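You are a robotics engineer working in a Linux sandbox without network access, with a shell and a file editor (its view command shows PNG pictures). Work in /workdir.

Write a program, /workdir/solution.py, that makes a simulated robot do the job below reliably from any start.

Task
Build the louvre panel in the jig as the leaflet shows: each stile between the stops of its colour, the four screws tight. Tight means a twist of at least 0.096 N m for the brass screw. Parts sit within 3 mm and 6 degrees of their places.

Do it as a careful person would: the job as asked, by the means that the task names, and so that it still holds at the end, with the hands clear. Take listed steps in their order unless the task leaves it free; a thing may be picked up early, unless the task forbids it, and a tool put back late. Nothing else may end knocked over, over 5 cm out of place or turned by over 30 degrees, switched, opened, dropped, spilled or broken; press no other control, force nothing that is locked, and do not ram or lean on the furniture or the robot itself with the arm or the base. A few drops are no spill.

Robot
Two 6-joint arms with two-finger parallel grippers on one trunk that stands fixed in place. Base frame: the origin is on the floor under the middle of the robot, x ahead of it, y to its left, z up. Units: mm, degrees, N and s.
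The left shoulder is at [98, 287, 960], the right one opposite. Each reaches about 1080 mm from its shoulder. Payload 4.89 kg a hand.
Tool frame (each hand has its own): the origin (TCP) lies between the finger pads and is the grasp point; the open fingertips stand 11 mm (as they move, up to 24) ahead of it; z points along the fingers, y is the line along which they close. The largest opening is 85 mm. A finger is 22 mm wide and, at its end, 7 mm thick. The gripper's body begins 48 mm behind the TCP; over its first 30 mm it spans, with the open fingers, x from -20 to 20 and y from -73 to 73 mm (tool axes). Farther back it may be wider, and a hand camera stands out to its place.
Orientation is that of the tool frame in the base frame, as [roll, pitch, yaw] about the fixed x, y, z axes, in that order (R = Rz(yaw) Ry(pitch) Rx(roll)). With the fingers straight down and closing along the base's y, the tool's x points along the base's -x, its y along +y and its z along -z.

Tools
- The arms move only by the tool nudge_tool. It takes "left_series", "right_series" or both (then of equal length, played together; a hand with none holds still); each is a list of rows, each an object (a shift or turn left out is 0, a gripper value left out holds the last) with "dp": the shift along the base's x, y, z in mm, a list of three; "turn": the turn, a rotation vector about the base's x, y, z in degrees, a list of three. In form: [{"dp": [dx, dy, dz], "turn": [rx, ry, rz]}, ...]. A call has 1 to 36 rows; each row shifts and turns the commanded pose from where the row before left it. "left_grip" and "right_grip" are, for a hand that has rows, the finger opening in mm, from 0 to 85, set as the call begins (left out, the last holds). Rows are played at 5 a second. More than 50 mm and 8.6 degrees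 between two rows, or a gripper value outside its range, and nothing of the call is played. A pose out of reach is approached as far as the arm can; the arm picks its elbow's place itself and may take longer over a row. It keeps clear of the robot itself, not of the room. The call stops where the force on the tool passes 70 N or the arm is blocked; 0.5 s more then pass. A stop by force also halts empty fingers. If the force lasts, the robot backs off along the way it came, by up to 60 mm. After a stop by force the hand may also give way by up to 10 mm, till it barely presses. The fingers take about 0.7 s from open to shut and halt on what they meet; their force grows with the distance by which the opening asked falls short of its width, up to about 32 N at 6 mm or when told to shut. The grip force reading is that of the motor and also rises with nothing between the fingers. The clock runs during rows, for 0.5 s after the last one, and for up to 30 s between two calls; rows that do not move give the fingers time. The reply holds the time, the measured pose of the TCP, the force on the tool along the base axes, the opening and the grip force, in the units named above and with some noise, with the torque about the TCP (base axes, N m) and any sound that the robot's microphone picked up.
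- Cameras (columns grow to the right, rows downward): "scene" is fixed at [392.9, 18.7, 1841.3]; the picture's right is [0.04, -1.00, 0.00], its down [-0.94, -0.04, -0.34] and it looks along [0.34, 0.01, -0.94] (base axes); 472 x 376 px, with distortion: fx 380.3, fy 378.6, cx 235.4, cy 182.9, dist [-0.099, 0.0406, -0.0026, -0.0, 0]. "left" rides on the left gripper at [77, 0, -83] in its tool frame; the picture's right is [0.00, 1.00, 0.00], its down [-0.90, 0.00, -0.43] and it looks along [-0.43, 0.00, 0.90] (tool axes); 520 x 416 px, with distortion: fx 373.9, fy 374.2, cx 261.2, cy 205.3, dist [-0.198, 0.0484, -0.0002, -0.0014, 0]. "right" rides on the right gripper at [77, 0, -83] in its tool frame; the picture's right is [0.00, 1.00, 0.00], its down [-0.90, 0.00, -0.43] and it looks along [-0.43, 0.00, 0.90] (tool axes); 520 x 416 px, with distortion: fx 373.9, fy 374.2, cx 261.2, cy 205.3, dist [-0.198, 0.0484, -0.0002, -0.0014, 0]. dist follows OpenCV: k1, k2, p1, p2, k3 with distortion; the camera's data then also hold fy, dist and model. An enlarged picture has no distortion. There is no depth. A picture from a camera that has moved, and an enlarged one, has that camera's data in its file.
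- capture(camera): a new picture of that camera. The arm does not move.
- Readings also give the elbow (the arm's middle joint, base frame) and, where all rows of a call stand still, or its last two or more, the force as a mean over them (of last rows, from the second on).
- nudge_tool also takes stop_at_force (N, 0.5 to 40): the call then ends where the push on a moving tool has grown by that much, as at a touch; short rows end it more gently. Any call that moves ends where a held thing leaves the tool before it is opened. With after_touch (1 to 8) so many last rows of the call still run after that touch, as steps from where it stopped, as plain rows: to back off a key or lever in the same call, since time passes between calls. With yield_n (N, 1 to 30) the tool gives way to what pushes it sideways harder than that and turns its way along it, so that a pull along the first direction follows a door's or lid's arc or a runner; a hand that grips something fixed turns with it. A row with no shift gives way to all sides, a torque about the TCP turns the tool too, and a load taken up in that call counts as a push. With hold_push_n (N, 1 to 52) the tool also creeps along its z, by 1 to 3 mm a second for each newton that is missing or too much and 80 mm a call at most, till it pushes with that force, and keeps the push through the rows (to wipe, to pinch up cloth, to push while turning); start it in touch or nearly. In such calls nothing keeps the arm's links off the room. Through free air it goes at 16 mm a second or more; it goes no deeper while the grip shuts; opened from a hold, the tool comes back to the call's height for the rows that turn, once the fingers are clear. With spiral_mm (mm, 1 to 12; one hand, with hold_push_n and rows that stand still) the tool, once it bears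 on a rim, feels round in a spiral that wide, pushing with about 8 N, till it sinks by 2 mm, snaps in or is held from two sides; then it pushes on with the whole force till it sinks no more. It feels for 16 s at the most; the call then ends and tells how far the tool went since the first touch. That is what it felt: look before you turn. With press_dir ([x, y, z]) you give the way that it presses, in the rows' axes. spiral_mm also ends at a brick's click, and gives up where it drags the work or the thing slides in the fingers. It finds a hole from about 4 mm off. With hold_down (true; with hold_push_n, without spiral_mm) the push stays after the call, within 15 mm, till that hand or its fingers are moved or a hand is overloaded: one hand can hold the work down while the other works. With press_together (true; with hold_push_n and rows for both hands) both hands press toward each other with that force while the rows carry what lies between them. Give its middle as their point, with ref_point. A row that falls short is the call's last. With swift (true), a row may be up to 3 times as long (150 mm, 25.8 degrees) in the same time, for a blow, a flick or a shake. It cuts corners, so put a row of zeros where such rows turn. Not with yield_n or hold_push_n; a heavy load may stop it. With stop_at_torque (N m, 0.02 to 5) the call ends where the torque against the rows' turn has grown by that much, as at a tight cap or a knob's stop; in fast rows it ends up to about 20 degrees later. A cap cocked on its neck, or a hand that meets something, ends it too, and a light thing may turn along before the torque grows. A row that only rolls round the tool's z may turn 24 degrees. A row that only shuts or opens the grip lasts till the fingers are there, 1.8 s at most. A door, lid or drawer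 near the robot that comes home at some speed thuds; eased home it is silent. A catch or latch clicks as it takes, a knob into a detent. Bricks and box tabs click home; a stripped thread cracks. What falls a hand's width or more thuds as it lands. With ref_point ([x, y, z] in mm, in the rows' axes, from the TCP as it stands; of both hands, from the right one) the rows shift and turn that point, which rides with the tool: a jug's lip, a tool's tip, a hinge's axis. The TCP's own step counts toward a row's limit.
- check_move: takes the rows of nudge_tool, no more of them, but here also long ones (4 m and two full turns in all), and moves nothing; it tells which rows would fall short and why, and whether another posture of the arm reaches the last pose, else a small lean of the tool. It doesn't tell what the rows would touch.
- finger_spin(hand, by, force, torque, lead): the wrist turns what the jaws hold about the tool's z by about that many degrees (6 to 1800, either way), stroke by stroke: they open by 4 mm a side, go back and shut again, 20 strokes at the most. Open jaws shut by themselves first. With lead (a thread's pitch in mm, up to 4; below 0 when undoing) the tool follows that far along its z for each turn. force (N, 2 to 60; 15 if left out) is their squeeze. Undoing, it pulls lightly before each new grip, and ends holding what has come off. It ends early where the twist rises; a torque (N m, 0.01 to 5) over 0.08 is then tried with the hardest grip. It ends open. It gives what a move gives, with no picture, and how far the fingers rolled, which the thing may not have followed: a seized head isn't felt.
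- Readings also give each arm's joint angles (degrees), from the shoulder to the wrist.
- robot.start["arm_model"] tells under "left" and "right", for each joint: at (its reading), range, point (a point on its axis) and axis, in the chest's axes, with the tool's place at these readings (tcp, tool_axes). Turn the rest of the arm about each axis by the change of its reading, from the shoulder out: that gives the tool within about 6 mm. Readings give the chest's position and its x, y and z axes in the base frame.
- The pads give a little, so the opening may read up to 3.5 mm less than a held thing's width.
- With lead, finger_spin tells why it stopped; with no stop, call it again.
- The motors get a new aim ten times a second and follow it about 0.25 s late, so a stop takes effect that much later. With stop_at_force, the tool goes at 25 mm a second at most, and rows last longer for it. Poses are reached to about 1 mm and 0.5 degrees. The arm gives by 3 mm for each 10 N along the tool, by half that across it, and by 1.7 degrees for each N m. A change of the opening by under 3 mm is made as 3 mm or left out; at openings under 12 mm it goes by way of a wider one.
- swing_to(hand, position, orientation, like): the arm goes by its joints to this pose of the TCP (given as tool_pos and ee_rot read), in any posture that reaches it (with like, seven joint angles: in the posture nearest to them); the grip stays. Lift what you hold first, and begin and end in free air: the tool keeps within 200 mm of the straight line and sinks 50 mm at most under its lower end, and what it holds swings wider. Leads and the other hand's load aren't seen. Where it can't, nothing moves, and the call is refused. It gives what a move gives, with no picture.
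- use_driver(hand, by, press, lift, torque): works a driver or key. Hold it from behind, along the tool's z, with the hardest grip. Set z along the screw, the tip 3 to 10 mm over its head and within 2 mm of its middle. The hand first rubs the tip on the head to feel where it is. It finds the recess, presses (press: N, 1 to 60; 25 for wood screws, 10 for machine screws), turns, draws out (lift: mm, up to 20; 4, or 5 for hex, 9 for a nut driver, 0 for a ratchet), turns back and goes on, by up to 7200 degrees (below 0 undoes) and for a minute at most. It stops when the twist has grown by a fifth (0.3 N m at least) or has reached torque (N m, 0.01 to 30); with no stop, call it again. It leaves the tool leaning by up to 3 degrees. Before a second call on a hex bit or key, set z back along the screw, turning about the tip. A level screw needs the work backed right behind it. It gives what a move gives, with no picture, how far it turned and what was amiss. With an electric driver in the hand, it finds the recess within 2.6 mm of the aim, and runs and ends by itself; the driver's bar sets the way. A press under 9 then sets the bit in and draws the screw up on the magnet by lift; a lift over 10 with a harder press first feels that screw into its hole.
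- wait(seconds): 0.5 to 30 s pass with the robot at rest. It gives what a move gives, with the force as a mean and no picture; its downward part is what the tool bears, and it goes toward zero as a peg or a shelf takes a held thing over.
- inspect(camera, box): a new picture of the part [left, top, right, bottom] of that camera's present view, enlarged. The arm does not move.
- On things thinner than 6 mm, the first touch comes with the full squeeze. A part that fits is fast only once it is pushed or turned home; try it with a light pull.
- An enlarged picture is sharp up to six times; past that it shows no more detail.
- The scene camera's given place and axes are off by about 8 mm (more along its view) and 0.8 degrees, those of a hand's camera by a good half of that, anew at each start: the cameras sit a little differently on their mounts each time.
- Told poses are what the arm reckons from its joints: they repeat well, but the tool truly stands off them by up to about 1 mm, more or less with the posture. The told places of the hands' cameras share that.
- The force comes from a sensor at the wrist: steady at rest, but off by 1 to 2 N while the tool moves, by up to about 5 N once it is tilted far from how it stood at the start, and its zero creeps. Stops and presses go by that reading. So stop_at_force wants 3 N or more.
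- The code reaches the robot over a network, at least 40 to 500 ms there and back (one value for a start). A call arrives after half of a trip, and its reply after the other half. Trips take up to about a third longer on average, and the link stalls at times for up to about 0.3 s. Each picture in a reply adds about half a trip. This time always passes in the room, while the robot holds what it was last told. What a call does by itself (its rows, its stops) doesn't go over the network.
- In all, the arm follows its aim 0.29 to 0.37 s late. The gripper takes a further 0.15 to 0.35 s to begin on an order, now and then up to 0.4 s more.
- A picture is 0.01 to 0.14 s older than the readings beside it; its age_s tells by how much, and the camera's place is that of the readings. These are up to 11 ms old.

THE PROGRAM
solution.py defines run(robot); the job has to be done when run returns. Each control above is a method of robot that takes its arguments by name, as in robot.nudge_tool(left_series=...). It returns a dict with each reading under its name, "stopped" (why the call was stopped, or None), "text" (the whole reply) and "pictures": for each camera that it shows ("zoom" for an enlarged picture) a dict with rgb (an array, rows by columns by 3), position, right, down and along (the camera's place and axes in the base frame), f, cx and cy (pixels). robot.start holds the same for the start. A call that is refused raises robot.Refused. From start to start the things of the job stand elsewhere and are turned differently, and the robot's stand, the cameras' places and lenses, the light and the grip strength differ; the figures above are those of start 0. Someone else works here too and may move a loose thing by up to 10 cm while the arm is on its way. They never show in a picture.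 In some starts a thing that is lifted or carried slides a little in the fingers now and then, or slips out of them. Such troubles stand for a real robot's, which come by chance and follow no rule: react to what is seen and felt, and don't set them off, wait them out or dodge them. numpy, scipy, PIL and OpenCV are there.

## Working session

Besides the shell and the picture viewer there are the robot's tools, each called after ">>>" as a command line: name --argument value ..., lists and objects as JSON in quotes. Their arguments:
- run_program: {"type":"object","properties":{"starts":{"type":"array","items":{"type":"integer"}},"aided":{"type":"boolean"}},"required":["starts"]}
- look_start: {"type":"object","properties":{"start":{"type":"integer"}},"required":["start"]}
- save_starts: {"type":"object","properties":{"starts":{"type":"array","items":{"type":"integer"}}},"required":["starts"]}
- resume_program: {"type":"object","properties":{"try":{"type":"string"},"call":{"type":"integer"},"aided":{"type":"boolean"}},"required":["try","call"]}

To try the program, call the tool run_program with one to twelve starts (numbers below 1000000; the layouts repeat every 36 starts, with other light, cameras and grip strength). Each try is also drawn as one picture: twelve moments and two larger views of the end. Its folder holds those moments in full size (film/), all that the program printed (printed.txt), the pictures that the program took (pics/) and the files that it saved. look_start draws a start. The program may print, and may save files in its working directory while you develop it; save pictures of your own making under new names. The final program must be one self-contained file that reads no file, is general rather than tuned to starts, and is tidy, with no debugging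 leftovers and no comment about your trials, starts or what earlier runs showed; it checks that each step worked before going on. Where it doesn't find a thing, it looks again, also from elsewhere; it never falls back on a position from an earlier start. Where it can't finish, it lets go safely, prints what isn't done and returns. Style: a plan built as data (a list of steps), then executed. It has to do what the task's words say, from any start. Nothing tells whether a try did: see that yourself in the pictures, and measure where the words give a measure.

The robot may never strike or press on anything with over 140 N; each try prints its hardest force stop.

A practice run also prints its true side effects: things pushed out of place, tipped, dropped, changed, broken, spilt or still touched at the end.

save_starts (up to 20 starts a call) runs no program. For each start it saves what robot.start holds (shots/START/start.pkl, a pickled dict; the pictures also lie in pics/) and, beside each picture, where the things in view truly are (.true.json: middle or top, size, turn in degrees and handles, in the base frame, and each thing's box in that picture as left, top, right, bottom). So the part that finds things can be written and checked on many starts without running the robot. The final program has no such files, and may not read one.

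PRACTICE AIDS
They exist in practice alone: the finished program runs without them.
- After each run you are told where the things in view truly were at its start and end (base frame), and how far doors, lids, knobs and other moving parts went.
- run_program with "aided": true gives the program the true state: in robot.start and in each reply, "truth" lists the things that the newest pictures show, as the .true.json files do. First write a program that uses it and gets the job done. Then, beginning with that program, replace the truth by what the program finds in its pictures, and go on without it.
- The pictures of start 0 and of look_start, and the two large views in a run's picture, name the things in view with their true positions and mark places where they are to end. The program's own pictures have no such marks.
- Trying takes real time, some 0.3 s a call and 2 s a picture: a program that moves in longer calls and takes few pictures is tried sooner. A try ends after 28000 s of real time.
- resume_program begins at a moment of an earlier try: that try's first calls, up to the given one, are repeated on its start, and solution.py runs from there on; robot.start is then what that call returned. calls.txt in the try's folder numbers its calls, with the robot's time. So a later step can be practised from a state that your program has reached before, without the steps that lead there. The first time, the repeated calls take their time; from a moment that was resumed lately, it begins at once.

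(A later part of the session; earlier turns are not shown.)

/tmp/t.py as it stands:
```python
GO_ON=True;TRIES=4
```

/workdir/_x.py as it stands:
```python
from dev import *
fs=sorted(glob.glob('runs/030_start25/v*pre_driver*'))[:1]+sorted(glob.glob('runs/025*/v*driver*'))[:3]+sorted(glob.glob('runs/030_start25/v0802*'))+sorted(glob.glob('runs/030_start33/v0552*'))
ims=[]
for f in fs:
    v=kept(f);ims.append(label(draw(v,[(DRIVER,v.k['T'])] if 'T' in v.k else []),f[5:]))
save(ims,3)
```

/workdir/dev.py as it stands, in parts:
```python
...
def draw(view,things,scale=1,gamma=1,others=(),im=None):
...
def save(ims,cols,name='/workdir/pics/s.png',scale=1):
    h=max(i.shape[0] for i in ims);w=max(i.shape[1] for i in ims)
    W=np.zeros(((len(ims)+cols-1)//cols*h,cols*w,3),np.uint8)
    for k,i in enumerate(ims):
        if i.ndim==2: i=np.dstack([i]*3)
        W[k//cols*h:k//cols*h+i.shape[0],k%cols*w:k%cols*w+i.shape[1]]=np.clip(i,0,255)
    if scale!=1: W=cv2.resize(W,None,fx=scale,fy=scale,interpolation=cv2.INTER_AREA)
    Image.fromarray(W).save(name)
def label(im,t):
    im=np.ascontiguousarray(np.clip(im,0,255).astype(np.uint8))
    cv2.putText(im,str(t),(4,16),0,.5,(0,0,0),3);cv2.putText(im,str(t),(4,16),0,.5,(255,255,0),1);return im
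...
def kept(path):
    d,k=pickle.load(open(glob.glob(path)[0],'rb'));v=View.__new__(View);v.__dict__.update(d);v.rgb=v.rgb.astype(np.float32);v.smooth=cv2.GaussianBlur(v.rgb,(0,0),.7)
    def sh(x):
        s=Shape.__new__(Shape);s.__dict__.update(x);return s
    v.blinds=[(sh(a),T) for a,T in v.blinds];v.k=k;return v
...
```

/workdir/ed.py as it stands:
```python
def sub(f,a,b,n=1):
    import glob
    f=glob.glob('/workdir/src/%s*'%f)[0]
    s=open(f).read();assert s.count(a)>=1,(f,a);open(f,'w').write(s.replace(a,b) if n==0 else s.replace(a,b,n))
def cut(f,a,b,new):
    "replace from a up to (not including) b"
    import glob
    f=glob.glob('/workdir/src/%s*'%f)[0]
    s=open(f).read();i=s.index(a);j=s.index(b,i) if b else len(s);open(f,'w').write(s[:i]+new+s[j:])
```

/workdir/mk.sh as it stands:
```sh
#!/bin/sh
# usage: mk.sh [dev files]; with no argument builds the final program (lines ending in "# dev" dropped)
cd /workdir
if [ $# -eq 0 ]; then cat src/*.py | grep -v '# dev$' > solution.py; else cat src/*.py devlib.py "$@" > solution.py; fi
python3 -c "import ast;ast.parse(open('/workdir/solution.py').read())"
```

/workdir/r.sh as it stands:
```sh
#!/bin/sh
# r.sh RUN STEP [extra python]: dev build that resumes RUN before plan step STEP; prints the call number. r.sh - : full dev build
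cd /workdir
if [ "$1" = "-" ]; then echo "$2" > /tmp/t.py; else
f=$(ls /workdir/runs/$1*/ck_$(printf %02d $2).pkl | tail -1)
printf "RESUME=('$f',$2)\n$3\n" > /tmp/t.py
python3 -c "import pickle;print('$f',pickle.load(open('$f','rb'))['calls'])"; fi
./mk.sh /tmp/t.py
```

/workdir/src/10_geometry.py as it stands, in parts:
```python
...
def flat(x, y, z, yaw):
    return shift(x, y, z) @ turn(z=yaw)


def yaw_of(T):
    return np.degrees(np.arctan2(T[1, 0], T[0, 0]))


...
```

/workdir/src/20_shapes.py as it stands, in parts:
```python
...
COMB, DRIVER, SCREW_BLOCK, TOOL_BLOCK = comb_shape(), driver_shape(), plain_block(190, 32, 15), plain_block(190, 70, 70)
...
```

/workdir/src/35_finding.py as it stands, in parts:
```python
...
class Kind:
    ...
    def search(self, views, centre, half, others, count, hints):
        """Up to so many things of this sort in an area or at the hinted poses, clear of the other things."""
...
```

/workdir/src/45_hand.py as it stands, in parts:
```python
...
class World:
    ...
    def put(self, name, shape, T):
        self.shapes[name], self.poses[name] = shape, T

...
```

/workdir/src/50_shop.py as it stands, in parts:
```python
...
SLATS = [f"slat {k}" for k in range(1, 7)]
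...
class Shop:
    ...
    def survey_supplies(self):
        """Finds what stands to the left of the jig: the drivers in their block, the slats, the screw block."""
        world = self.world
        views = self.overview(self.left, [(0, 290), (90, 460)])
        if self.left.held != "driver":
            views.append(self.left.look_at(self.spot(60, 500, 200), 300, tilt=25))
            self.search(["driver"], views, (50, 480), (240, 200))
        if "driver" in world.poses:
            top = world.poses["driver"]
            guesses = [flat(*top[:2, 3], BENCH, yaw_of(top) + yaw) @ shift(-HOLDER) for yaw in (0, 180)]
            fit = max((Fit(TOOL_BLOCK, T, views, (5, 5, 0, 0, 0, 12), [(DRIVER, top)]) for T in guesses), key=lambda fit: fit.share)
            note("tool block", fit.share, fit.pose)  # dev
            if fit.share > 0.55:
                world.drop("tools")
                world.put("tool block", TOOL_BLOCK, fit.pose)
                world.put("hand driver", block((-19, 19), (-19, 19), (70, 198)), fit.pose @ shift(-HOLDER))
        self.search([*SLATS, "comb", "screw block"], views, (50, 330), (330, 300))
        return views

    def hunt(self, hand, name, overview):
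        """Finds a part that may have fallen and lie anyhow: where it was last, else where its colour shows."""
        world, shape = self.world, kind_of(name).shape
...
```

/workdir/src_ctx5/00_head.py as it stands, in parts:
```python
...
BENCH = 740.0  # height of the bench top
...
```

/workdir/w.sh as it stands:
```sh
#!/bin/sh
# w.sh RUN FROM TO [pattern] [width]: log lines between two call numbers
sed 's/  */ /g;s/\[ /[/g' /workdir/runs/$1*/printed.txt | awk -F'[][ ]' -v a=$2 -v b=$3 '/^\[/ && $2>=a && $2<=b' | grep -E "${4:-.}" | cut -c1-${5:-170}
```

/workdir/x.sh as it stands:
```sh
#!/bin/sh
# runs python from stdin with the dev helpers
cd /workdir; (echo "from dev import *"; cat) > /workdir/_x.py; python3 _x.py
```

View /workdir/pics/s.png

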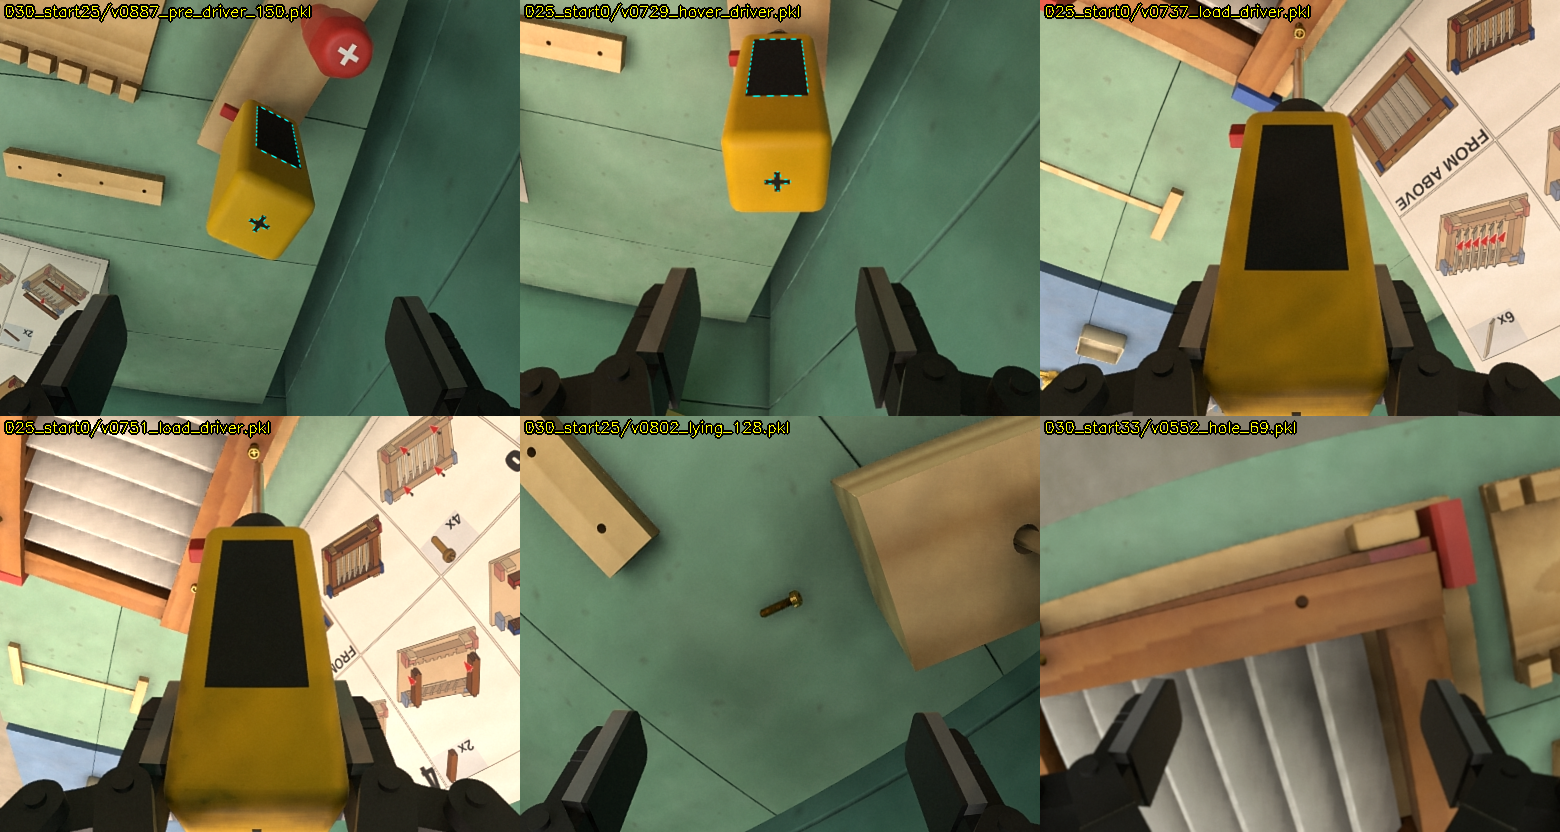

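```bash
cd /workdir && ./w.sh 030_start33 459 552 'MISS|against|down|load|hole|STANDS' 200; ./x.sh <<'E'
fs=[f for f in sorted(glob.glob('runs/030_start33/v*')) if 484<=int(f.split('/v')[1][:4])<=552 and any(k in f for k in('panel','hole','stood','load_screw'))]
ims=[]
for f in fs:
    v=kept(f);ims.append(label(draw(v,[]),f[5:]))
save(ims,3)
E
```

```text
[473 1014] load 29.90 0.97 0.97 [0.06 -0.27 0.54 -0.03 -0. -0.07]
[475 1020] down False [1. -0.2 0.5] [-0.1 0.06 0.01] [2.33 -0.45 11.45 -0. 0.3 0.3 ]
[476 1024] down False [0.4 -1.4 0.1] [0.08 -0.02 -0.01] [2.33 -0.15 4.95 -0. 0.3 0.3 ]
[477 1027] down True [0. -0.8 1. ] [-0.08 -0.14 0.01] [2.23 -0.35 0.45 -0. 0.3 0.3 ]
[479 1030] against [1.3 -0.5 0.4] [-0.07 -0.35 2.25 -0. 0.3 0. ]
[480 1033] down True [0.6 -1. 1.4] [-0.04 0.02 0.08] [0.43 -0.35 0.65 -0. 0.3 0.1 ]
[485 1042] MISS bead 2 [-0.04 0.7 0.28 -0.15 0.7 -0.03]
[487 1048] TROUBLE stand screw 1 in its hole the left hand finds no place to look from None None
[491 1055] TROUBLE stand screw 1 in its hole the left hand finds no place to look from None None
[495 1062] TROUBLE stand screw 1 in its hole the left hand finds no place to look from None None
[499 1070] TROUBLE stand screw 1 in its hole the left hand finds no place to look from None None
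[499 1070] FAILED 15 stand screw 1 in its hole
[500 1071] DONE 15 stand screw 1 in its hole tries 3 cpu 21.17
[503 1077] hole 1.00 [0.97 -0.12 0. ]
[517 1100] load 8.80 1.00 1.00 [0.07 -0.12 0.19 -1.04 -1.02 -0. ]
[519 1106] screw down 0 0 [1.3 0.3 1.4] [-0.29 0.28 0.04 0.03 -0.23 0.05]
[523 1111] STANDS screw 2 0.79 0.70 [-0.04 0.19 -0.06] 0.11
[524 1113] DONE 16 stand screw 2 in its hole tries 0 cpu 21.66
[527 1117] hole 1.00 [1.15 0.65 0. ]
[541 1143] load 8.80 1.00 1.00 [0.06 -0.03 -0. -3.9 -0.02 0. ]
[544 1150] screw down 0 0 [0.6 -0.5 0.5] [-0.38 -0.48 -0.25 0. -0.15 0.17]
[548 1155] STANDS screw 3 0.53 0.49 [0.83 -0.2 0.07] 0.09
[549 1157] DONE 17 stand screw 3 in its hole tries 0 cpu 22.15
[552 1162] hole 0.24 [-0.2 -1.06 0. ]
[552 1162] STANDS screw 4 0.25 0.24 [0.21 -0.43 0.03] 0.15
```

View /workdir/pics/s.png

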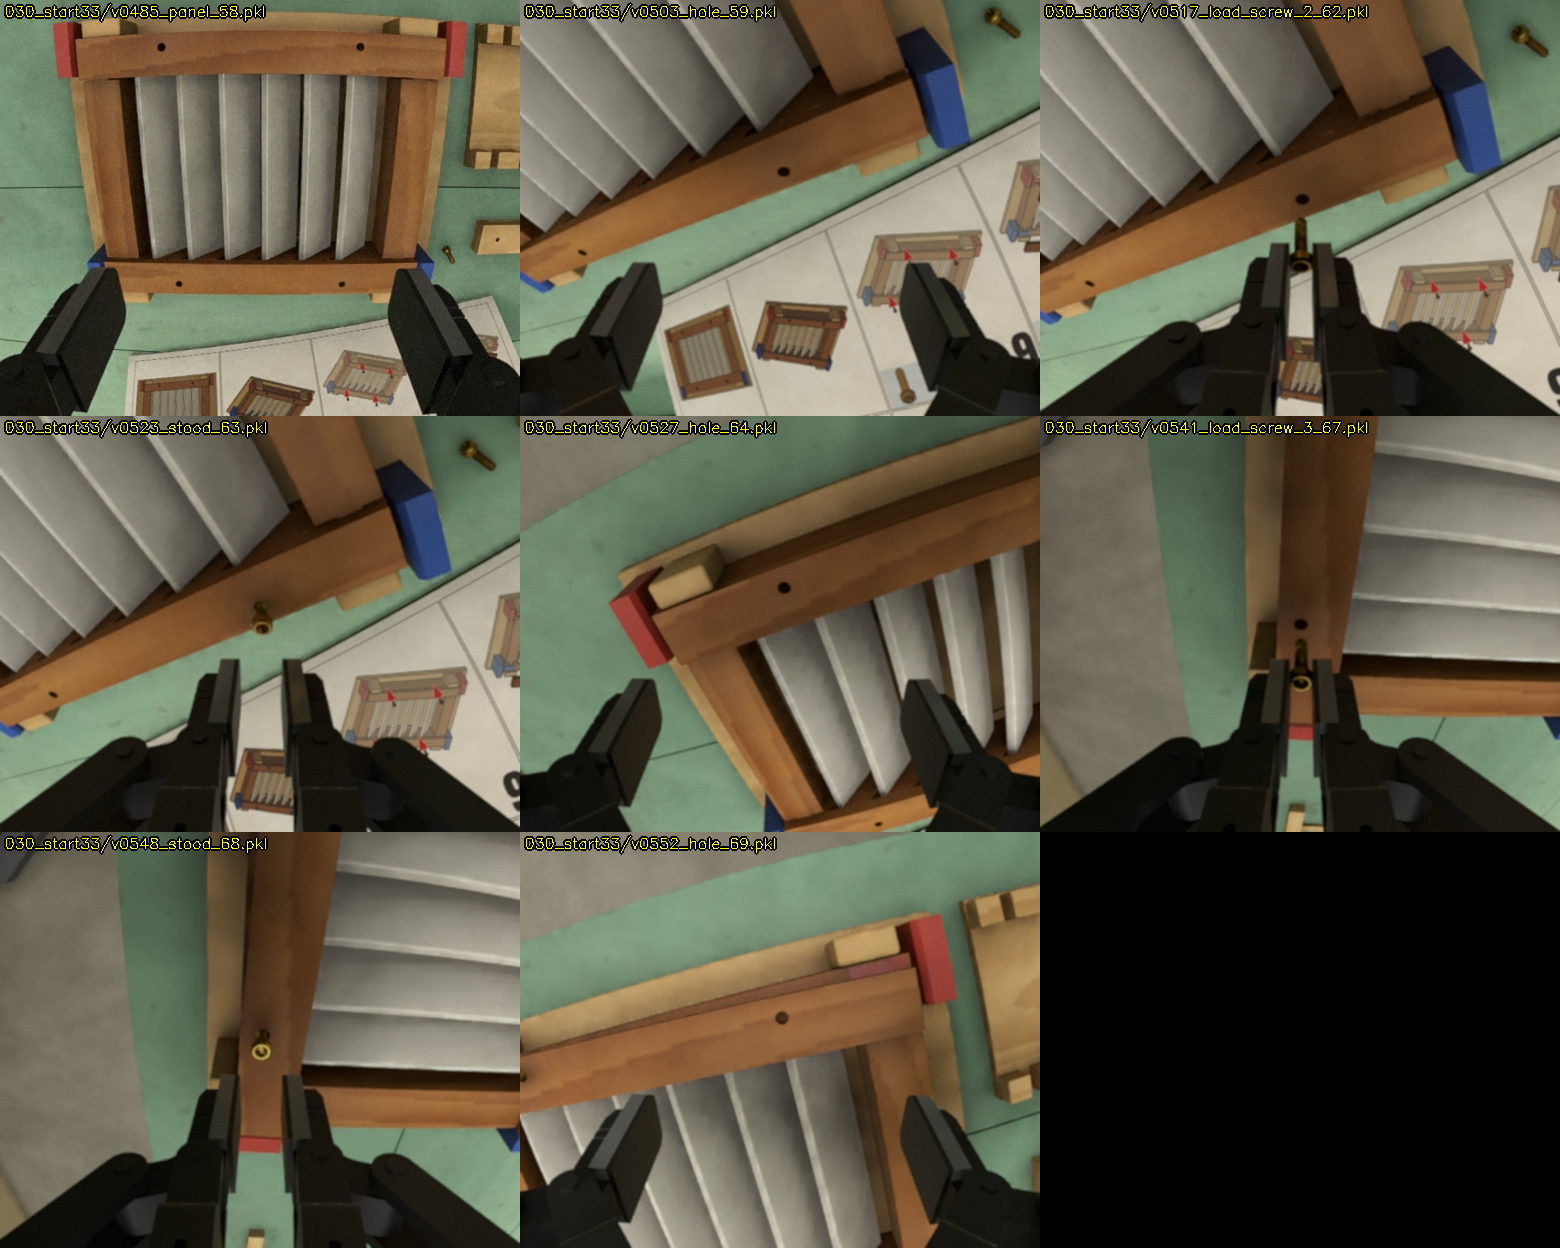

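```bash
cd /workdir && python3 - <<'E'
from ed import *
sub('50','''        self.search([*SLATS, "comb", "screw block"], views, (50, 330), (330, 300))
''','''        self.search([*SLATS, "comb", "screw block"], views, (50, 330), (330, 300))
        if "comb" not in world.poses and all(name in world.poses and name not in self.seated for name in SLATS):
            middle = np.mean([world.poses[name][:2, 3] for name in SLATS], 0)
            world.put("comb", COMB, flat(*middle, BENCH, yaw_of(world.poses[SLATS[0]]) + 90))
''')
E
./r.sh - '
TRIES=3
def survey_all(shop):
    shop.survey_woodwork();T=[]
    for x,y in SCREW_SPOTS[:3]:
        view,=shop.overview(shop.left,[(x,y)],300);T.append(shop.robot.truth)
        fits=lying_fits(shop,view,shop.spot(x,y),220,10)
        note("loose",*[np.r_[fit.share,fit.support,fit.pose[:3,3].round()] for fit in fits[:5]])
    pickle.dump(T,open("truth.pkl","wb"))
PLAN[2:]=[("survey",survey_all)]
'
```

```text
(no output)
```

>>> run_program --starts '[36,37,38,39,40,41,42,43,44,45,46,47]' --aided true

```text
start 36: the program ran to its end; ended at 125 s after 75 calls; force stops 0; side effects: none; picture: runs/031_start36/film.png
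truly, at the start (base frame, mm): red-tipped stile middle [796.0, -178.0, 758.0], turned -1.0 degrees; louvre rail middle [849.0, -435.0, 758.0], turned -84.0 degrees; cover bead middle [757.0, -305.0, 754.0], turned 0.0 degrees; blue-tipped stile middle [808.0, -233.0, 758.0], turned -180.0 degrees; louvre rail middle [729.0, -519.0, 758.0], turned 80.0 degrees; cover bead middle [758.0, -367.0, 754.0], turned 0.0 degrees; louvre slat middle [724.0, 445.0, 767.0], turned -90.0 degrees; louvre slat middle [725.0, 413.0, 767.0], turned -90.0 degrees; louvre slat middle [726.0, 381.0, 767.0], turned -90.0 degrees; louvre slat middle [727.0, 349.0, 767.0], turned -90.0 degrees; louvre slat middle [728.0, 317.0, 767.0], turned -90.0 degrees; louvre slat middle [729.0, 285.0, 767.0], turned -90.0 degrees; brass screw middle [849.0, 411.0, 743.0], turned -167.0 degrees; brass screw middle [909.0, 381.0, 756.0], turned -91.0 degrees; brass screw middle [908.0, 331.0, 756.0], turned -91.0 degrees; brass screw middle [907.0, 281.0, 756.0], turned -91.0 degrees
truly, at the end (base frame, mm): red-tipped stile middle [796.0, -178.0, 758.0], turned -1.0 degrees; louvre rail middle [849.0, -435.0, 758.0], turned -84.0 degrees; cover bead middle [757.0, -305.0, 754.0], turned 0.0 degrees; blue-tipped stile middle [808.0, -233.0, 758.0], turned -180.0 degrees; louvre rail middle [729.0, -519.0, 758.0], turned 80.0 degrees; cover bead middle [758.0, -367.0, 754.0], turned 0.0 degrees; louvre slat middle [724.0, 445.0, 767.0], turned -90.0 degrees; louvre slat middle [725.0, 413.0, 767.0], turned -90.0 degrees; louvre slat middle [726.0, 381.0, 767.0], turned -90.0 degrees; louvre slat middle [727.0, 349.0, 767.0], turned -90.0 degrees; louvre slat middle [728.0, 317.0, 767.0], turned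 -90.0 degrees; louvre slat middle [729.0, 285.0, 767.0], turned -90.0 degrees; brass screw middle [849.0, 411.0, 743.0], turned -167.0 degrees; brass screw middle [909.0, 381.0, 756.0], turned -91.0 degrees; brass screw middle [908.0, 331.0, 756.0], turned -91.0 degrees; brass screw middle [907.0, 281.0, 756.0], turned -91.0 degrees

start 37: the program ran to its end; ended at 124 s after 75 calls; force stops 0; side effects: none; picture: runs/031_start37/film.png
truly, at the start (base frame, mm): red-tipped stile middle [853.0, -311.0, 758.0], turned 7.0 degrees; louvre rail middle [878.0, -628.0, 758.0], turned -3.0 degrees; cover bead middle [833.0, -442.0, 754.0], turned 0.0 degrees; blue-tipped stile middle [846.0, -381.0, 758.0], turned 1.0 degrees; louvre rail middle [751.0, -597.0, 758.0], turned -104.0 degrees; cover bead middle [833.0, -504.0, 754.0], turned 0.0 degrees; louvre slat middle [795.0, 281.0, 767.0], turned 0.0 degrees; louvre slat middle [792.0, 249.0, 767.0], turned 0.0 degrees; louvre slat middle [788.0, 217.0, 767.0], turned 0.0 degrees; louvre slat middle [784.0, 185.0, 767.0], turned 0.0 degrees; louvre slat middle [781.0, 153.0, 767.0], turned 0.0 degrees; louvre slat middle [777.0, 122.0, 767.0], turned 0.0 degrees; brass screw middle [925.0, 234.0, 743.0], turned 37.0 degrees; brass screw middle [1017.0, 208.0, 756.0], turned -76.0 degrees; brass screw middle [1029.0, 160.0, 756.0], turned -76.0 degrees; brass screw middle [949.0, 79.0, 743.0], turned -4.0 degrees
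truly, at the end (base frame, mm): red-tipped stile middle [853.0, -311.0, 758.0], turned 7.0 degrees; louvre rail middle [878.0, -628.0, 758.0], turned -3.0 degrees; cover bead middle [833.0, -442.0, 754.0], turned 0.0 degrees; blue-tipped stile middle [846.0, -381.0, 758.0], turned 1.0 degrees; louvre rail middle [751.0, -597.0, 758.0], turned -104.0 degrees; cover bead middle [833.0, -504.0, 754.0], turned 0.0 degrees; louvre slat middle [795.0, 281.0, 767.0], turned 0.0 degrees; louvre slat middle [792.0, 249.0, 767.0], turned 0.0 degrees; louvre slat middle [788.0, 217.0, 767.0], turned 0.0 degrees; louvre slat middle [784.0, 185.0, 767.0], turned 0.0 degrees; louvre slat middle [781.0, 153.0, 767.0], turned 0.0 degrees; louvre slat middle [777.0, 122.0, 767.0], turned 0.0 degrees; brass screw middle [925.0, 234.0, 743.0], turned 37.0 degrees; brass screw middle [1017.0, 208.0, 756.0], turned -76.0 degrees; brass screw middle [1029.0, 160.0, 756.0], turned -76.0 degrees; brass screw middle [949.0, 79.0, 743.0], turned -4.0 degrees

start 38: the program ran to its end; ended at 134 s after 75 calls; force stops 0; side effects: none; picture: runs/031_start38/film.png
truly, at the start (base frame, mm): red-tipped stile middle [776.0, -204.0, 758.0], turned 2.0 degrees; louvre rail middle [753.0, -475.0, 758.0], turned -90.0 degrees; cover bead middle [785.0, -339.0, 754.0], turned -3.0 degrees; blue-tipped stile middle [767.0, -270.0, 758.0], turned 5.0 degrees; louvre rail middle [725.0, -555.0, 758.0], turned -104.0 degrees; cover bead middle [739.0, -398.0, 754.0], turned -8.0 degrees; louvre slat middle [726.0, 362.0, 767.0], turned -14.0 degrees; louvre slat middle [726.0, 330.0, 767.0], turned -14.0 degrees; louvre slat middle [725.0, 298.0, 767.0], turned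 -14.0 degrees; louvre slat middle [725.0, 266.0, 767.0], turned -14.0 degrees; louvre slat middle [724.0, 234.0, 767.0], turned -14.0 degrees; louvre slat middle [723.0, 202.0, 767.0], turned -14.0 degrees; brass screw middle [956.0, 380.0, 756.0], turned -89.0 degrees; brass screw middle [956.0, 330.0, 756.0], turned -89.0 degrees; brass screw middle [956.0, 280.0, 756.0], turned -89.0 degrees; brass screw middle [957.0, 230.0, 756.0], turned -89.0 degrees
truly, at the end (base frame, mm): red-tipped stile middle [776.0, -204.0, 758.0], turned 2.0 degrees; louvre rail middle [753.0, -475.0, 758.0], turned -90.0 degrees; cover bead middle [785.0, -339.0, 754.0], turned -3.0 degrees; blue-tipped stile middle [767.0, -270.0, 758.0], turned 5.0 degrees; louvre rail middle [725.0, -555.0, 758.0], turned -104.0 degrees; cover bead middle [739.0, -398.0, 754.0], turned -8.0 degrees; louvre slat middle [726.0, 362.0, 767.0], turned -14.0 degrees; louvre slat middle [726.0, 330.0, 767.0], turned -14.0 degrees; louvre slat middle [725.0, 298.0, 767.0], turned -14.0 degrees; louvre slat middle [725.0, 266.0, 767.0], turned -14.0 degrees; louvre slat middle [724.0, 234.0, 767.0], turned -14.0 degrees; louvre slat middle [723.0, 202.0, 767.0], turned -14.0 degrees; brass screw middle [956.0, 380.0, 756.0], turned -89.0 degrees; brass screw middle [956.0, 330.0, 756.0], turned -89.0 degrees; brass screw middle [956.0, 280.0, 756.0], turned -89.0 degrees; brass screw middle [957.0, 230.0, 756.0], turned -89.0 degrees

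start 39: the program ran to its end; ended at 120 s after 75 calls; force stops 0; side effects: none; picture: runs/031_start39/film.png
truly, at the start (base frame, mm): red-tipped stile middle [783.0, -215.0, 758.0], turned 0.0 degrees; louvre rail middle [753.0, -475.0, 758.0], turned -90.0 degrees; cover bead middle [783.0, -342.0, 754.0], turned 0.0 degrees; blue-tipped stile middle [783.0, -277.0, 758.0], turned 0.0 degrees; louvre rail middle [786.0, -620.0, 758.0], turned -143.0 degrees; cover bead middle [757.0, -392.0, 754.0], turned -178.0 degrees; louvre slat middle [738.0, 380.0, 767.0], turned 0.0 degrees; louvre slat middle [738.0, 348.0, 767.0], turned 0.0 degrees; louvre slat middle [738.0, 316.0, 767.0], turned 0.0 degrees; louvre slat middle [738.0, 284.0, 767.0], turned 0.0 degrees; louvre slat middle [738.0, 252.0, 767.0], turned 0.0 degrees; louvre slat middle [738.0, 220.0, 767.0], turned 0.0 degrees; brass screw middle [867.0, 453.0, 743.0], turned -177.0 degrees; brass screw middle [873.0, 325.0, 756.0], turned -90.0 degrees; brass screw middle [873.0, 275.0, 756.0], turned -90.0 degrees; brass screw middle [873.0, 225.0, 756.0], turned -90.0 degrees
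truly, at the end (base frame, mm): red-tipped stile middle [783.0, -215.0, 758.0], turned 0.0 degrees; louvre rail middle [753.0, -475.0, 758.0], turned -90.0 degrees; cover bead middle [783.0, -342.0, 754.0], turned 0.0 degrees; blue-tipped stile middle [783.0, -277.0, 758.0], turned 0.0 degrees; louvre rail middle [786.0, -620.0, 758.0], turned -143.0 degrees; cover bead middle [757.0, -392.0, 754.0], turned -178.0 degrees; louvre slat middle [738.0, 380.0, 767.0], turned 0.0 degrees; louvre slat middle [738.0, 348.0, 767.0], turned 0.0 degrees; louvre slat middle [738.0, 316.0, 767.0], turned 0.0 degrees; louvre slat middle [738.0, 284.0, 767.0], turned 0.0 degrees; louvre slat middle [738.0, 252.0, 767.0], turned 0.0 degrees; louvre slat middle [738.0, 220.0, 767.0], turned 0.0 degrees; brass screw middle [873.0, 325.0, 756.0], turned -90.0 degrees; brass screw middle [873.0, 275.0, 756.0], turned -90.0 degrees; brass screw middle [873.0, 225.0, 756.0], turned -90.0 degrees; slat comb middle [738.0, 300.0, 751.0], turned -90.0 degrees

start 40: the program ran to its end; ended at 126 s after 75 calls; force stops 0; side effects: none; picture: runs/031_start40/film.png
truly, at the start (base frame, mm): red-tipped stile middle [767.0, -273.0, 758.0], turned 3.0 degrees; louvre rail middle [703.0, -529.0, 758.0], turned -91.0 degrees; cover bead middle [784.0, -383.0, 754.0], turned -2.0 degrees; blue-tipped stile middle [783.0, -327.0, 758.0], turned 0.0 degrees; louvre rail middle [758.0, -657.0, 758.0], turned 15.0 degrees; cover bead middle [751.0, -449.0, 754.0], turned 169.0 degrees; louvre slat middle [746.0, 322.0, 767.0], turned 0.0 degrees; louvre slat middle [741.0, 291.0, 767.0], turned 0.0 degrees; louvre slat middle [736.0, 259.0, 767.0], turned 0.0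 degrees; louvre slat middle [731.0, 227.0, 767.0], turned 0.0 degrees; louvre slat middle [726.0, 196.0, 767.0], turned 0.0 degrees; louvre slat middle [722.0, 164.0, 767.0], turned 0.0 degrees; brass screw middle [873.0, 306.0, 756.0], turned -94.0 degrees; brass screw middle [870.0, 256.0, 756.0], turned -94.0 degrees; brass screw middle [867.0, 207.0, 756.0], turned -94.0 degrees; brass screw middle [863.0, 157.0, 756.0], turned -94.0 degrees
truly, at the end (base frame, mm): red-tipped stile middle [767.0, -273.0, 758.0], turned 3.0 degrees; louvre rail middle [703.0, -529.0, 758.0], turned -91.0 degrees; cover bead middle [784.0, -383.0, 754.0], turned -2.0 degrees; blue-tipped stile middle [783.0, -327.0, 758.0], turned 0.0 degrees; louvre rail middle [758.0, -657.0, 758.0], turned 15.0 degrees; cover bead middle [751.0, -449.0, 754.0], turned 169.0 degrees; louvre slat middle [746.0, 322.0, 767.0], turned 0.0 degrees; louvre slat middle [741.0, 291.0, 767.0], turned 0.0 degrees; louvre slat middle [736.0, 259.0, 767.0], turned 0.0 degrees; louvre slat middle [731.0, 227.0, 767.0], turned 0.0 degrees; louvre slat middle [726.0, 196.0, 767.0], turned 0.0 degrees; louvre slat middle [722.0, 164.0, 767.0], turned 0.0 degrees; brass screw middle [873.0, 306.0, 756.0], turned -94.0 degrees; brass screw middle [870.0, 256.0, 756.0], turned -94.0 degrees; brass screw middle [867.0, 207.0, 756.0], turned -94.0 degrees; brass screw middle [863.0, 157.0, 756.0], turned -94.0 degrees

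start 41: the program ran to its end; ended at 123 s after 75 calls; force stops 0; side effects: none; picture: runs/031_start41/film.png
truly, at the start (base frame, mm): red-tipped stile middle [838.0, -255.0, 758.0], turned -178.0 degrees; louvre rail middle [774.0, -544.0, 758.0], turned -91.0 degrees; cover bead middle [793.0, -395.0, 754.0], turned -6.0 degrees; blue-tipped stile middle [804.0, -332.0, 758.0], turned 1.0 degrees; louvre rail middle [853.0, -617.0, 758.0], turned -71.0 degrees; cover bead middle [787.0, -457.0, 754.0], turned -6.0 degrees; louvre slat middle [721.0, 340.0, 767.0], turned 0.0 degrees; louvre slat middle [726.0, 308.0, 767.0], turned 0.0 degrees; louvre slat middle [731.0, 276.0, 767.0], turned 0.0 degrees; louvre slat middle [736.0, 245.0, 767.0], turned 0.0 degrees; louvre slat middle [740.0, 213.0, 767.0], turned 0.0 degrees; louvre slat middle [745.0, 181.0, 767.0], turned 0.0 degrees; brass screw middle [849.0, 382.0, 743.0], turned -114.0 degrees; brass screw middle [888.0, 298.0, 743.0], turned 78.0 degrees; brass screw middle [951.0, 222.0, 756.0], turned -104.0 degrees; brass screw middle [939.0, 173.0, 756.0], turned -104.0 degrees
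truly, at the end (base frame, mm): red-tipped stile middle [838.0, -255.0, 758.0], turned -178.0 degrees; louvre rail middle [774.0, -544.0, 758.0], turned -91.0 degrees; cover bead middle [793.0, -395.0, 754.0], turned -6.0 degrees; blue-tipped stile middle [804.0, -332.0, 758.0], turned 1.0 degrees; louvre rail middle [853.0, -617.0, 758.0], turned -71.0 degrees; cover bead middle [787.0, -457.0, 754.0], turned -6.0 degrees; louvre slat middle [721.0, 340.0, 767.0], turned 0.0 degrees; louvre slat middle [726.0, 308.0, 767.0], turned 0.0 degrees; louvre slat middle [731.0, 276.0, 767.0], turned 0.0 degrees; louvre slat middle [736.0, 245.0, 767.0], turned 0.0 degrees; louvre slat middle [740.0, 213.0, 767.0], turned 0.0 degrees; louvre slat middle [745.0, 181.0, 767.0], turned 0.0 degrees; brass screw middle [849.0, 382.0, 743.0], turned -114.0 degrees; brass screw middle [888.0, 298.0, 743.0], turned 78.0 degrees; brass screw middle [951.0, 222.0, 756.0], turned -104.0 degrees; brass screw middle [939.0, 173.0, 756.0], turned -104.0 degrees

start 42: the program ran to its end; ended at 126 s after 75 calls; force stops 0; side effects: none; picture: runs/031_start42/film.png
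truly, at the start (base frame, mm): red-tipped stile middle [792.0, -161.0, 758.0], turned 6.0 degrees; louvre rail middle [854.0, -422.0, 758.0], turned -99.0 degrees; cover bead middle [772.0, -289.0, 754.0], turned 0.0 degrees; blue-tipped stile middle [767.0, -233.0, 758.0], turned 2.0 degrees; louvre rail middle [735.0, -530.0, 758.0], turned 86.0 degrees; cover bead middle [772.0, -351.0, 754.0], turned 0.0 degrees; louvre slat middle [734.0, 440.0, 767.0], turned 0.0 degrees; louvre slat middle [732.0, 408.0, 767.0], turned 0.0 degrees; louvre slat middle [730.0, 376.0, 767.0], turned 0.0 degrees; louvre slat middle [728.0, 344.0, 767.0], turned 0.0 degrees; louvre slat middle [727.0, 312.0, 767.0], turned 0.0 degrees; louvre slat middle [725.0, 280.0, 767.0], turned 0.0 degrees; brass screw middle [972.0, 417.0, 756.0], turned -110.0 degrees; brass screw middle [955.0, 370.0, 756.0], turned -110.0 degrees; brass screw middle [937.0, 324.0, 756.0], turned -110.0 degrees; brass screw middle [920.0, 277.0, 756.0], turned -110.0 degrees
truly, at the end (base frame, mm): red-tipped stile middle [792.0, -161.0, 758.0], turned 6.0 degrees; louvre rail middle [854.0, -422.0, 758.0], turned -99.0 degrees; cover bead middle [772.0, -289.0, 754.0], turned 0.0 degrees; blue-tipped stile middle [767.0, -233.0, 758.0], turned 2.0 degrees; louvre rail middle [735.0, -530.0, 758.0], turned 86.0 degrees; cover bead middle [772.0, -351.0, 754.0], turned 0.0 degrees; louvre slat middle [734.0, 440.0, 767.0], turned 0.0 degrees; louvre slat middle [732.0, 408.0, 767.0], turned 0.0 degrees; louvre slat middle [730.0, 376.0, 767.0], turned 0.0 degrees; louvre slat middle [728.0, 344.0, 767.0], turned 0.0 degrees; louvre slat middle [727.0, 312.0, 767.0], turned 0.0 degrees; louvre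 slat middle [725.0, 280.0, 767.0], turned 0.0 degrees; brass screw middle [972.0, 417.0, 756.0], turned -110.0 degrees; brass screw middle [955.0, 370.0, 756.0], turned -110.0 degrees; brass screw middle [937.0, 324.0, 756.0], turned -110.0 degrees; brass screw middle [920.0, 277.0, 756.0], turned -110.0 degrees

start 43: the program ran to its end; ended at 120 s after 75 calls; force stops 0; side effects: none; picture: runs/031_start43/film.png
truly, at the start (base frame, mm): red-tipped stile middle [805.0, -266.0, 758.0], turned -7.0 degrees; louvre rail middle [707.0, -520.0, 758.0], turned 89.0 degrees; cover bead middle [792.0, -389.0, 754.0], turned 2.0 degrees; blue-tipped stile middle [758.0, -332.0, 758.0], turned 0.0 degrees; louvre rail middle [784.0, -618.0, 758.0], turned -52.0 degrees; cover bead middle [795.0, -451.0, 754.0], turned 2.0 degrees; louvre slat middle [707.0, 316.0, 767.0], turned -135.0 degrees; louvre slat middle [708.0, 284.0, 767.0], turned -135.0 degrees; louvre slat middle [708.0, 252.0, 767.0], turned -135.0 degrees; louvre slat middle [708.0, 220.0, 767.0], turned -135.0 degrees; louvre slat middle [709.0, 188.0, 767.0], turned -135.0 degrees; louvre slat middle [709.0, 156.0, 767.0], turned -135.0 degrees; brass screw middle [974.0, 316.0, 743.0], turned 82.0 degrees; brass screw middle [885.0, 271.0, 756.0], turned -102.0 degrees; brass screw middle [875.0, 222.0, 756.0], turned -102.0 degrees; brass screw middle [864.0, 173.0, 756.0], turned -102.0 degrees
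truly, at the end (base frame, mm): red-tipped stile middle [805.0, -266.0, 758.0], turned -7.0 degrees; louvre rail middle [707.0, -520.0, 758.0], turned 89.0 degrees; cover bead middle [792.0, -389.0, 754.0], turned 2.0 degrees; blue-tipped stile middle [758.0, -332.0, 758.0], turned 0.0 degrees; louvre rail middle [784.0, -618.0, 758.0], turned -52.0 degrees; cover bead middle [795.0, -451.0, 754.0], turned 2.0 degrees; louvre slat middle [707.0, 316.0, 767.0], turned -135.0 degrees; louvre slat middle [708.0, 284.0, 767.0], turned -135.0 degrees; louvre slat middle [708.0, 252.0, 767.0], turned -135.0 degrees; louvre slat middle [708.0, 220.0, 767.0], turned -135.0 degrees; louvre slat middle [709.0, 188.0, 767.0], turned -135.0 degrees; louvre slat middle [709.0, 156.0, 767.0], turned -135.0 degrees; brass screw middle [974.0, 316.0, 743.0], turned 82.0 degrees; brass screw middle [885.0, 271.0, 756.0], turned -102.0 degrees; brass screw middle [875.0, 222.0, 756.0], turned -102.0 degrees; brass screw middle [864.0, 173.0, 756.0], turned -102.0 degrees

start 44: the program ran to its end; ended at 138 s after 75 calls; force stops 0; side effects: none; picture: runs/031_start44/film.png
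truly, at the start (base frame, mm): red-tipped stile middle [760.0, -248.0, 758.0], turned 1.0 degrees; louvre rail middle [722.0, -536.0, 758.0], turned -95.0 degrees; cover bead middle [771.0, -390.0, 754.0], turned 0.0 degrees; blue-tipped stile middle [808.0, -322.0, 758.0], turned -4.0 degrees; louvre rail middle [778.0, -674.0, 758.0], turned -8.0 degrees; cover bead middle [870.0, -469.0, 754.0], turned -176.0 degrees; louvre slat middle [741.0, 331.0, 767.0], turned 45.0 degrees; louvre slat middle [744.0, 299.0, 767.0], turned 45.0 degrees; louvre slat middle [747.0, 267.0, 767.0], turned 45.0 degrees; louvre slat middle [750.0, 235.0, 767.0], turned 45.0 degrees; louvre slat middle [753.0, 203.0, 767.0], turned 45.0 degrees; louvre slat middle [756.0, 172.0, 767.0], turned 45.0 degrees; brass screw middle [883.0, 330.0, 756.0], turned -89.0 degrees; brass screw middle [884.0, 280.0, 756.0], turned -89.0 degrees; brass screw middle [885.0, 230.0, 756.0], turned -89.0 degrees; brass screw middle [876.0, 140.0, 743.0], turned -3.0 degrees
truly, at the end (base frame, mm): red-tipped stile middle [760.0, -248.0, 758.0], turned 1.0 degrees; louvre rail middle [722.0, -536.0, 758.0], turned -95.0 degrees; cover bead middle [771.0, -390.0, 754.0], turned 0.0 degrees; blue-tipped stile middle [808.0, -322.0, 758.0], turned -4.0 degrees; louvre rail middle [778.0, -674.0, 758.0], turned -8.0 degrees; cover bead middle [870.0, -469.0, 754.0], turned -176.0 degrees; louvre slat middle [741.0, 331.0, 767.0], turned 45.0 degrees; louvre slat middle [744.0, 299.0, 767.0], turned 45.0 degrees; louvre slat middle [747.0, 267.0, 767.0], turned 45.0 degrees; louvre slat middle [750.0, 235.0, 767.0], turned 45.0 degrees; louvre slat middle [753.0, 203.0, 767.0], turned 45.0 degrees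; louvre slat middle [756.0, 172.0, 767.0], turned 45.0 degrees; brass screw middle [884.0, 280.0, 756.0], turned -89.0 degrees; brass screw middle [885.0, 230.0, 756.0], turned -89.0 degrees; brass screw middle [876.0, 140.0, 743.0], turned -3.0 degrees; slat comb middle [748.0, 251.0, 751.0], turned -85.0 degrees

start 45: the program ran to its end; ended at 148 s after 75 calls; force stops 0; side effects: none; picture: runs/031_start45/film.png
truly, at the start (base frame, mm): red-tipped stile middle [869.0, -316.0, 758.0], turned 5.0 degrees; louvre rail middle [769.0, -580.0, 758.0], turned -91.0 degrees; cover bead middle [784.0, -451.0, 754.0], turned -3.0 degrees; blue-tipped stile middle [798.0, -385.0, 758.0], turned -3.0 degrees; louvre rail middle [791.0, -655.0, 758.0], turned -71.0 degrees; cover bead middle [781.0, -513.0, 754.0], turned -3.0 degrees; louvre slat middle [709.0, 273.0, 767.0], turned 0.0 degrees; louvre slat middle [711.0, 241.0, 767.0], turned 0.0 degrees; louvre slat middle [712.0, 209.0, 767.0], turned 0.0 degrees; louvre slat middle [714.0, 177.0, 767.0], turned 0.0 degrees; louvre slat middle [716.0, 145.0, 767.0], turned 0.0 degrees; louvre slat middle [717.0, 113.0, 767.0], turned 0.0 degrees; brass screw middle [873.0, 280.0, 756.0], turned -93.0 degrees; brass screw middle [870.0, 230.0, 756.0], turned -93.0 degrees; brass screw middle [867.0, 180.0, 756.0], turned -93.0 degrees; cross screwdriver middle [802.0, 395.0, 841.0], turned 15.0 degrees
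truly, at the end (base frame, mm): red-tipped stile middle [869.0, -316.0, 758.0], turned 5.0 degrees; louvre rail middle [769.0, -580.0, 758.0], turned -91.0 degrees; cover bead middle [784.0, -451.0, 754.0], turned -3.0 degrees; blue-tipped stile middle [798.0, -385.0, 758.0], turned -3.0 degrees; louvre rail middle [791.0, -655.0, 758.0], turned -71.0 degrees; cover bead middle [781.0, -513.0, 754.0], turned -3.0 degrees; louvre slat middle [709.0, 273.0, 767.0], turned 0.0 degrees; louvre slat middle [711.0, 241.0, 767.0], turned 0.0 degrees; louvre slat middle [712.0, 209.0, 767.0], turned 0.0 degrees; louvre slat middle [714.0, 177.0, 767.0], turned 0.0 degrees; louvre slat middle [716.0, 145.0, 767.0], turned 0.0 degrees; louvre slat middle [717.0, 113.0, 767.0], turned 0.0 degrees; brass screw middle [873.0, 280.0, 756.0], turned -93.0 degrees; brass screw middle [870.0, 230.0, 756.0], turned -93.0 degrees; brass screw middle [867.0, 180.0, 756.0], turned -93.0 degrees; brass screw middle [872.0, 92.0, 743.0], turned 11.0 degrees

start 46: the program ran to its end; ended at 129 s after 75 calls; force stops 0; side effects: none; picture: runs/031_start46/film.png
truly, at the start (base frame, mm): red-tipped stile middle [815.0, -259.0, 758.0], turned -1.0 degrees; louvre rail middle [810.0, -541.0, 758.0], turned -93.0 degrees; cover bead middle [818.0, -396.0, 754.0], turned -2.0 degrees; blue-tipped stile middle [789.0, -325.0, 758.0], turned 0.0 degrees; louvre rail middle [705.0, -672.0, 758.0], turned 19.0 degrees; cover bead middle [815.0, -458.0, 754.0], turned -2.0 degrees; louvre slat middle [727.0, 371.0, 767.0], turned 180.0 degrees; louvre slat middle [728.0, 339.0, 767.0], turned 90.0 degrees; louvre slat middle [730.0, 307.0, 767.0], turned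 120.0 degrees; louvre slat middle [732.0, 275.0, 767.0], turned 90.0 degrees; louvre slat middle [734.0, 243.0, 767.0], turned 120.0 degrees; louvre slat middle [736.0, 211.0, 767.0], turned 90.0 degrees; brass screw middle [889.0, 363.0, 756.0], turned -90.0 degrees; brass screw middle [889.0, 313.0, 756.0], turned -90.0 degrees; brass screw middle [889.0, 263.0, 756.0], turned -90.0 degrees; slat comb middle [731.0, 291.0, 751.0], turned -87.0 degrees
truly, at the end (base frame, mm): red-tipped stile middle [815.0, -259.0, 758.0], turned -1.0 degrees; louvre rail middle [810.0, -541.0, 758.0], turned -93.0 degrees; cover bead middle [818.0, -396.0, 754.0], turned -2.0 degrees; blue-tipped stile middle [789.0, -325.0, 758.0], turned 0.0 degrees; louvre rail middle [705.0, -672.0, 758.0], turned 19.0 degrees; cover bead middle [815.0, -458.0, 754.0], turned -2.0 degrees; louvre slat middle [727.0, 371.0, 767.0], turned 180.0 degrees; louvre slat middle [728.0, 339.0, 767.0], turned 90.0 degrees; louvre slat middle [730.0, 307.0, 767.0], turned 120.0 degrees; louvre slat middle [732.0, 275.0, 767.0], turned 90.0 degrees; louvre slat middle [734.0, 243.0, 767.0], turned 120.0 degrees; louvre slat middle [736.0, 211.0, 767.0], turned 90.0 degrees; brass screw middle [889.0, 313.0, 756.0], turned -90.0 degrees; brass screw middle [889.0, 263.0, 756.0], turned -90.0 degrees; brass screw middle [934.0, 79.0, 743.0], turned -3.0 degrees; slat comb middle [731.0, 291.0, 751.0], turned -87.0 degrees

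start 47: the program ran to its end; ended at 130 s after 75 calls; force stops 0; side effects: none; picture: runs/031_start47/film.png
truly, at the start (base frame, mm): red-tipped stile middle [787.0, -261.0, 758.0], turned 6.0 degrees; louvre rail middle [776.0, -532.0, 758.0], turned -91.0 degrees; cover bead middle [803.0, -400.0, 754.0], turned -7.0 degrees; blue-tipped stile middle [783.0, -327.0, 758.0], turned 0.0 degrees; louvre rail middle [874.0, -615.0, 758.0], turned -69.0 degrees; cover bead middle [782.0, -467.0, 754.0], turned 0.0 degrees; louvre slat middle [735.0, 377.0, 767.0], turned 120.0 degrees; louvre slat middle [738.0, 345.0, 767.0], turned 90.0 degrees; louvre slat middle [741.0, 313.0, 767.0], turned 27.0 degrees; louvre slat middle [744.0, 281.0, 767.0], turned 90.0 degrees; louvre slat middle [746.0, 249.0, 767.0], turned 90.0 degrees; louvre slat middle [749.0, 217.0, 767.0], turned 14.0 degrees; brass screw middle [883.0, 371.0, 743.0], turned 176.0 degrees; brass screw middle [910.0, 269.0, 756.0], turned -89.0 degrees; brass screw middle [911.0, 219.0, 756.0], turned -89.0 degrees; brass screw middle [912.0, 169.0, 756.0], turned -89.0 degrees
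truly, at the end (base frame, mm): red-tipped stile middle [787.0, -261.0, 758.0], turned 6.0 degrees; louvre rail middle [776.0, -532.0, 758.0], turned -91.0 degrees; cover bead middle [803.0, -400.0, 754.0], turned -7.0 degrees; blue-tipped stile middle [783.0, -327.0, 758.0], turned 0.0 degrees; louvre rail middle [874.0, -615.0, 758.0], turned -69.0 degrees; cover bead middle [782.0, -467.0, 754.0], turned 0.0 degrees; louvre slat middle [735.0, 377.0, 767.0], turned 120.0 degrees; louvre slat middle [738.0, 345.0, 767.0], turned 90.0 degrees; louvre slat middle [741.0, 313.0, 767.0], turned 27.0 degrees; louvre slat middle [744.0, 281.0, 767.0], turned 90.0 degrees; louvre slat middle [746.0, 249.0, 767.0], turned 90.0 degrees; louvre slat middle [749.0, 217.0, 767.0], turned 14.0 degrees; brass screw middle [910.0, 269.0, 756.0], turned -89.0 degrees; brass screw middle [911.0, 219.0, 756.0], turned -89.0 degrees; brass screw middle [912.0, 169.0, 756.0], turned -89.0 degrees; slat comb middle [742.0, 297.0, 751.0], turned -85.0 degrees
```

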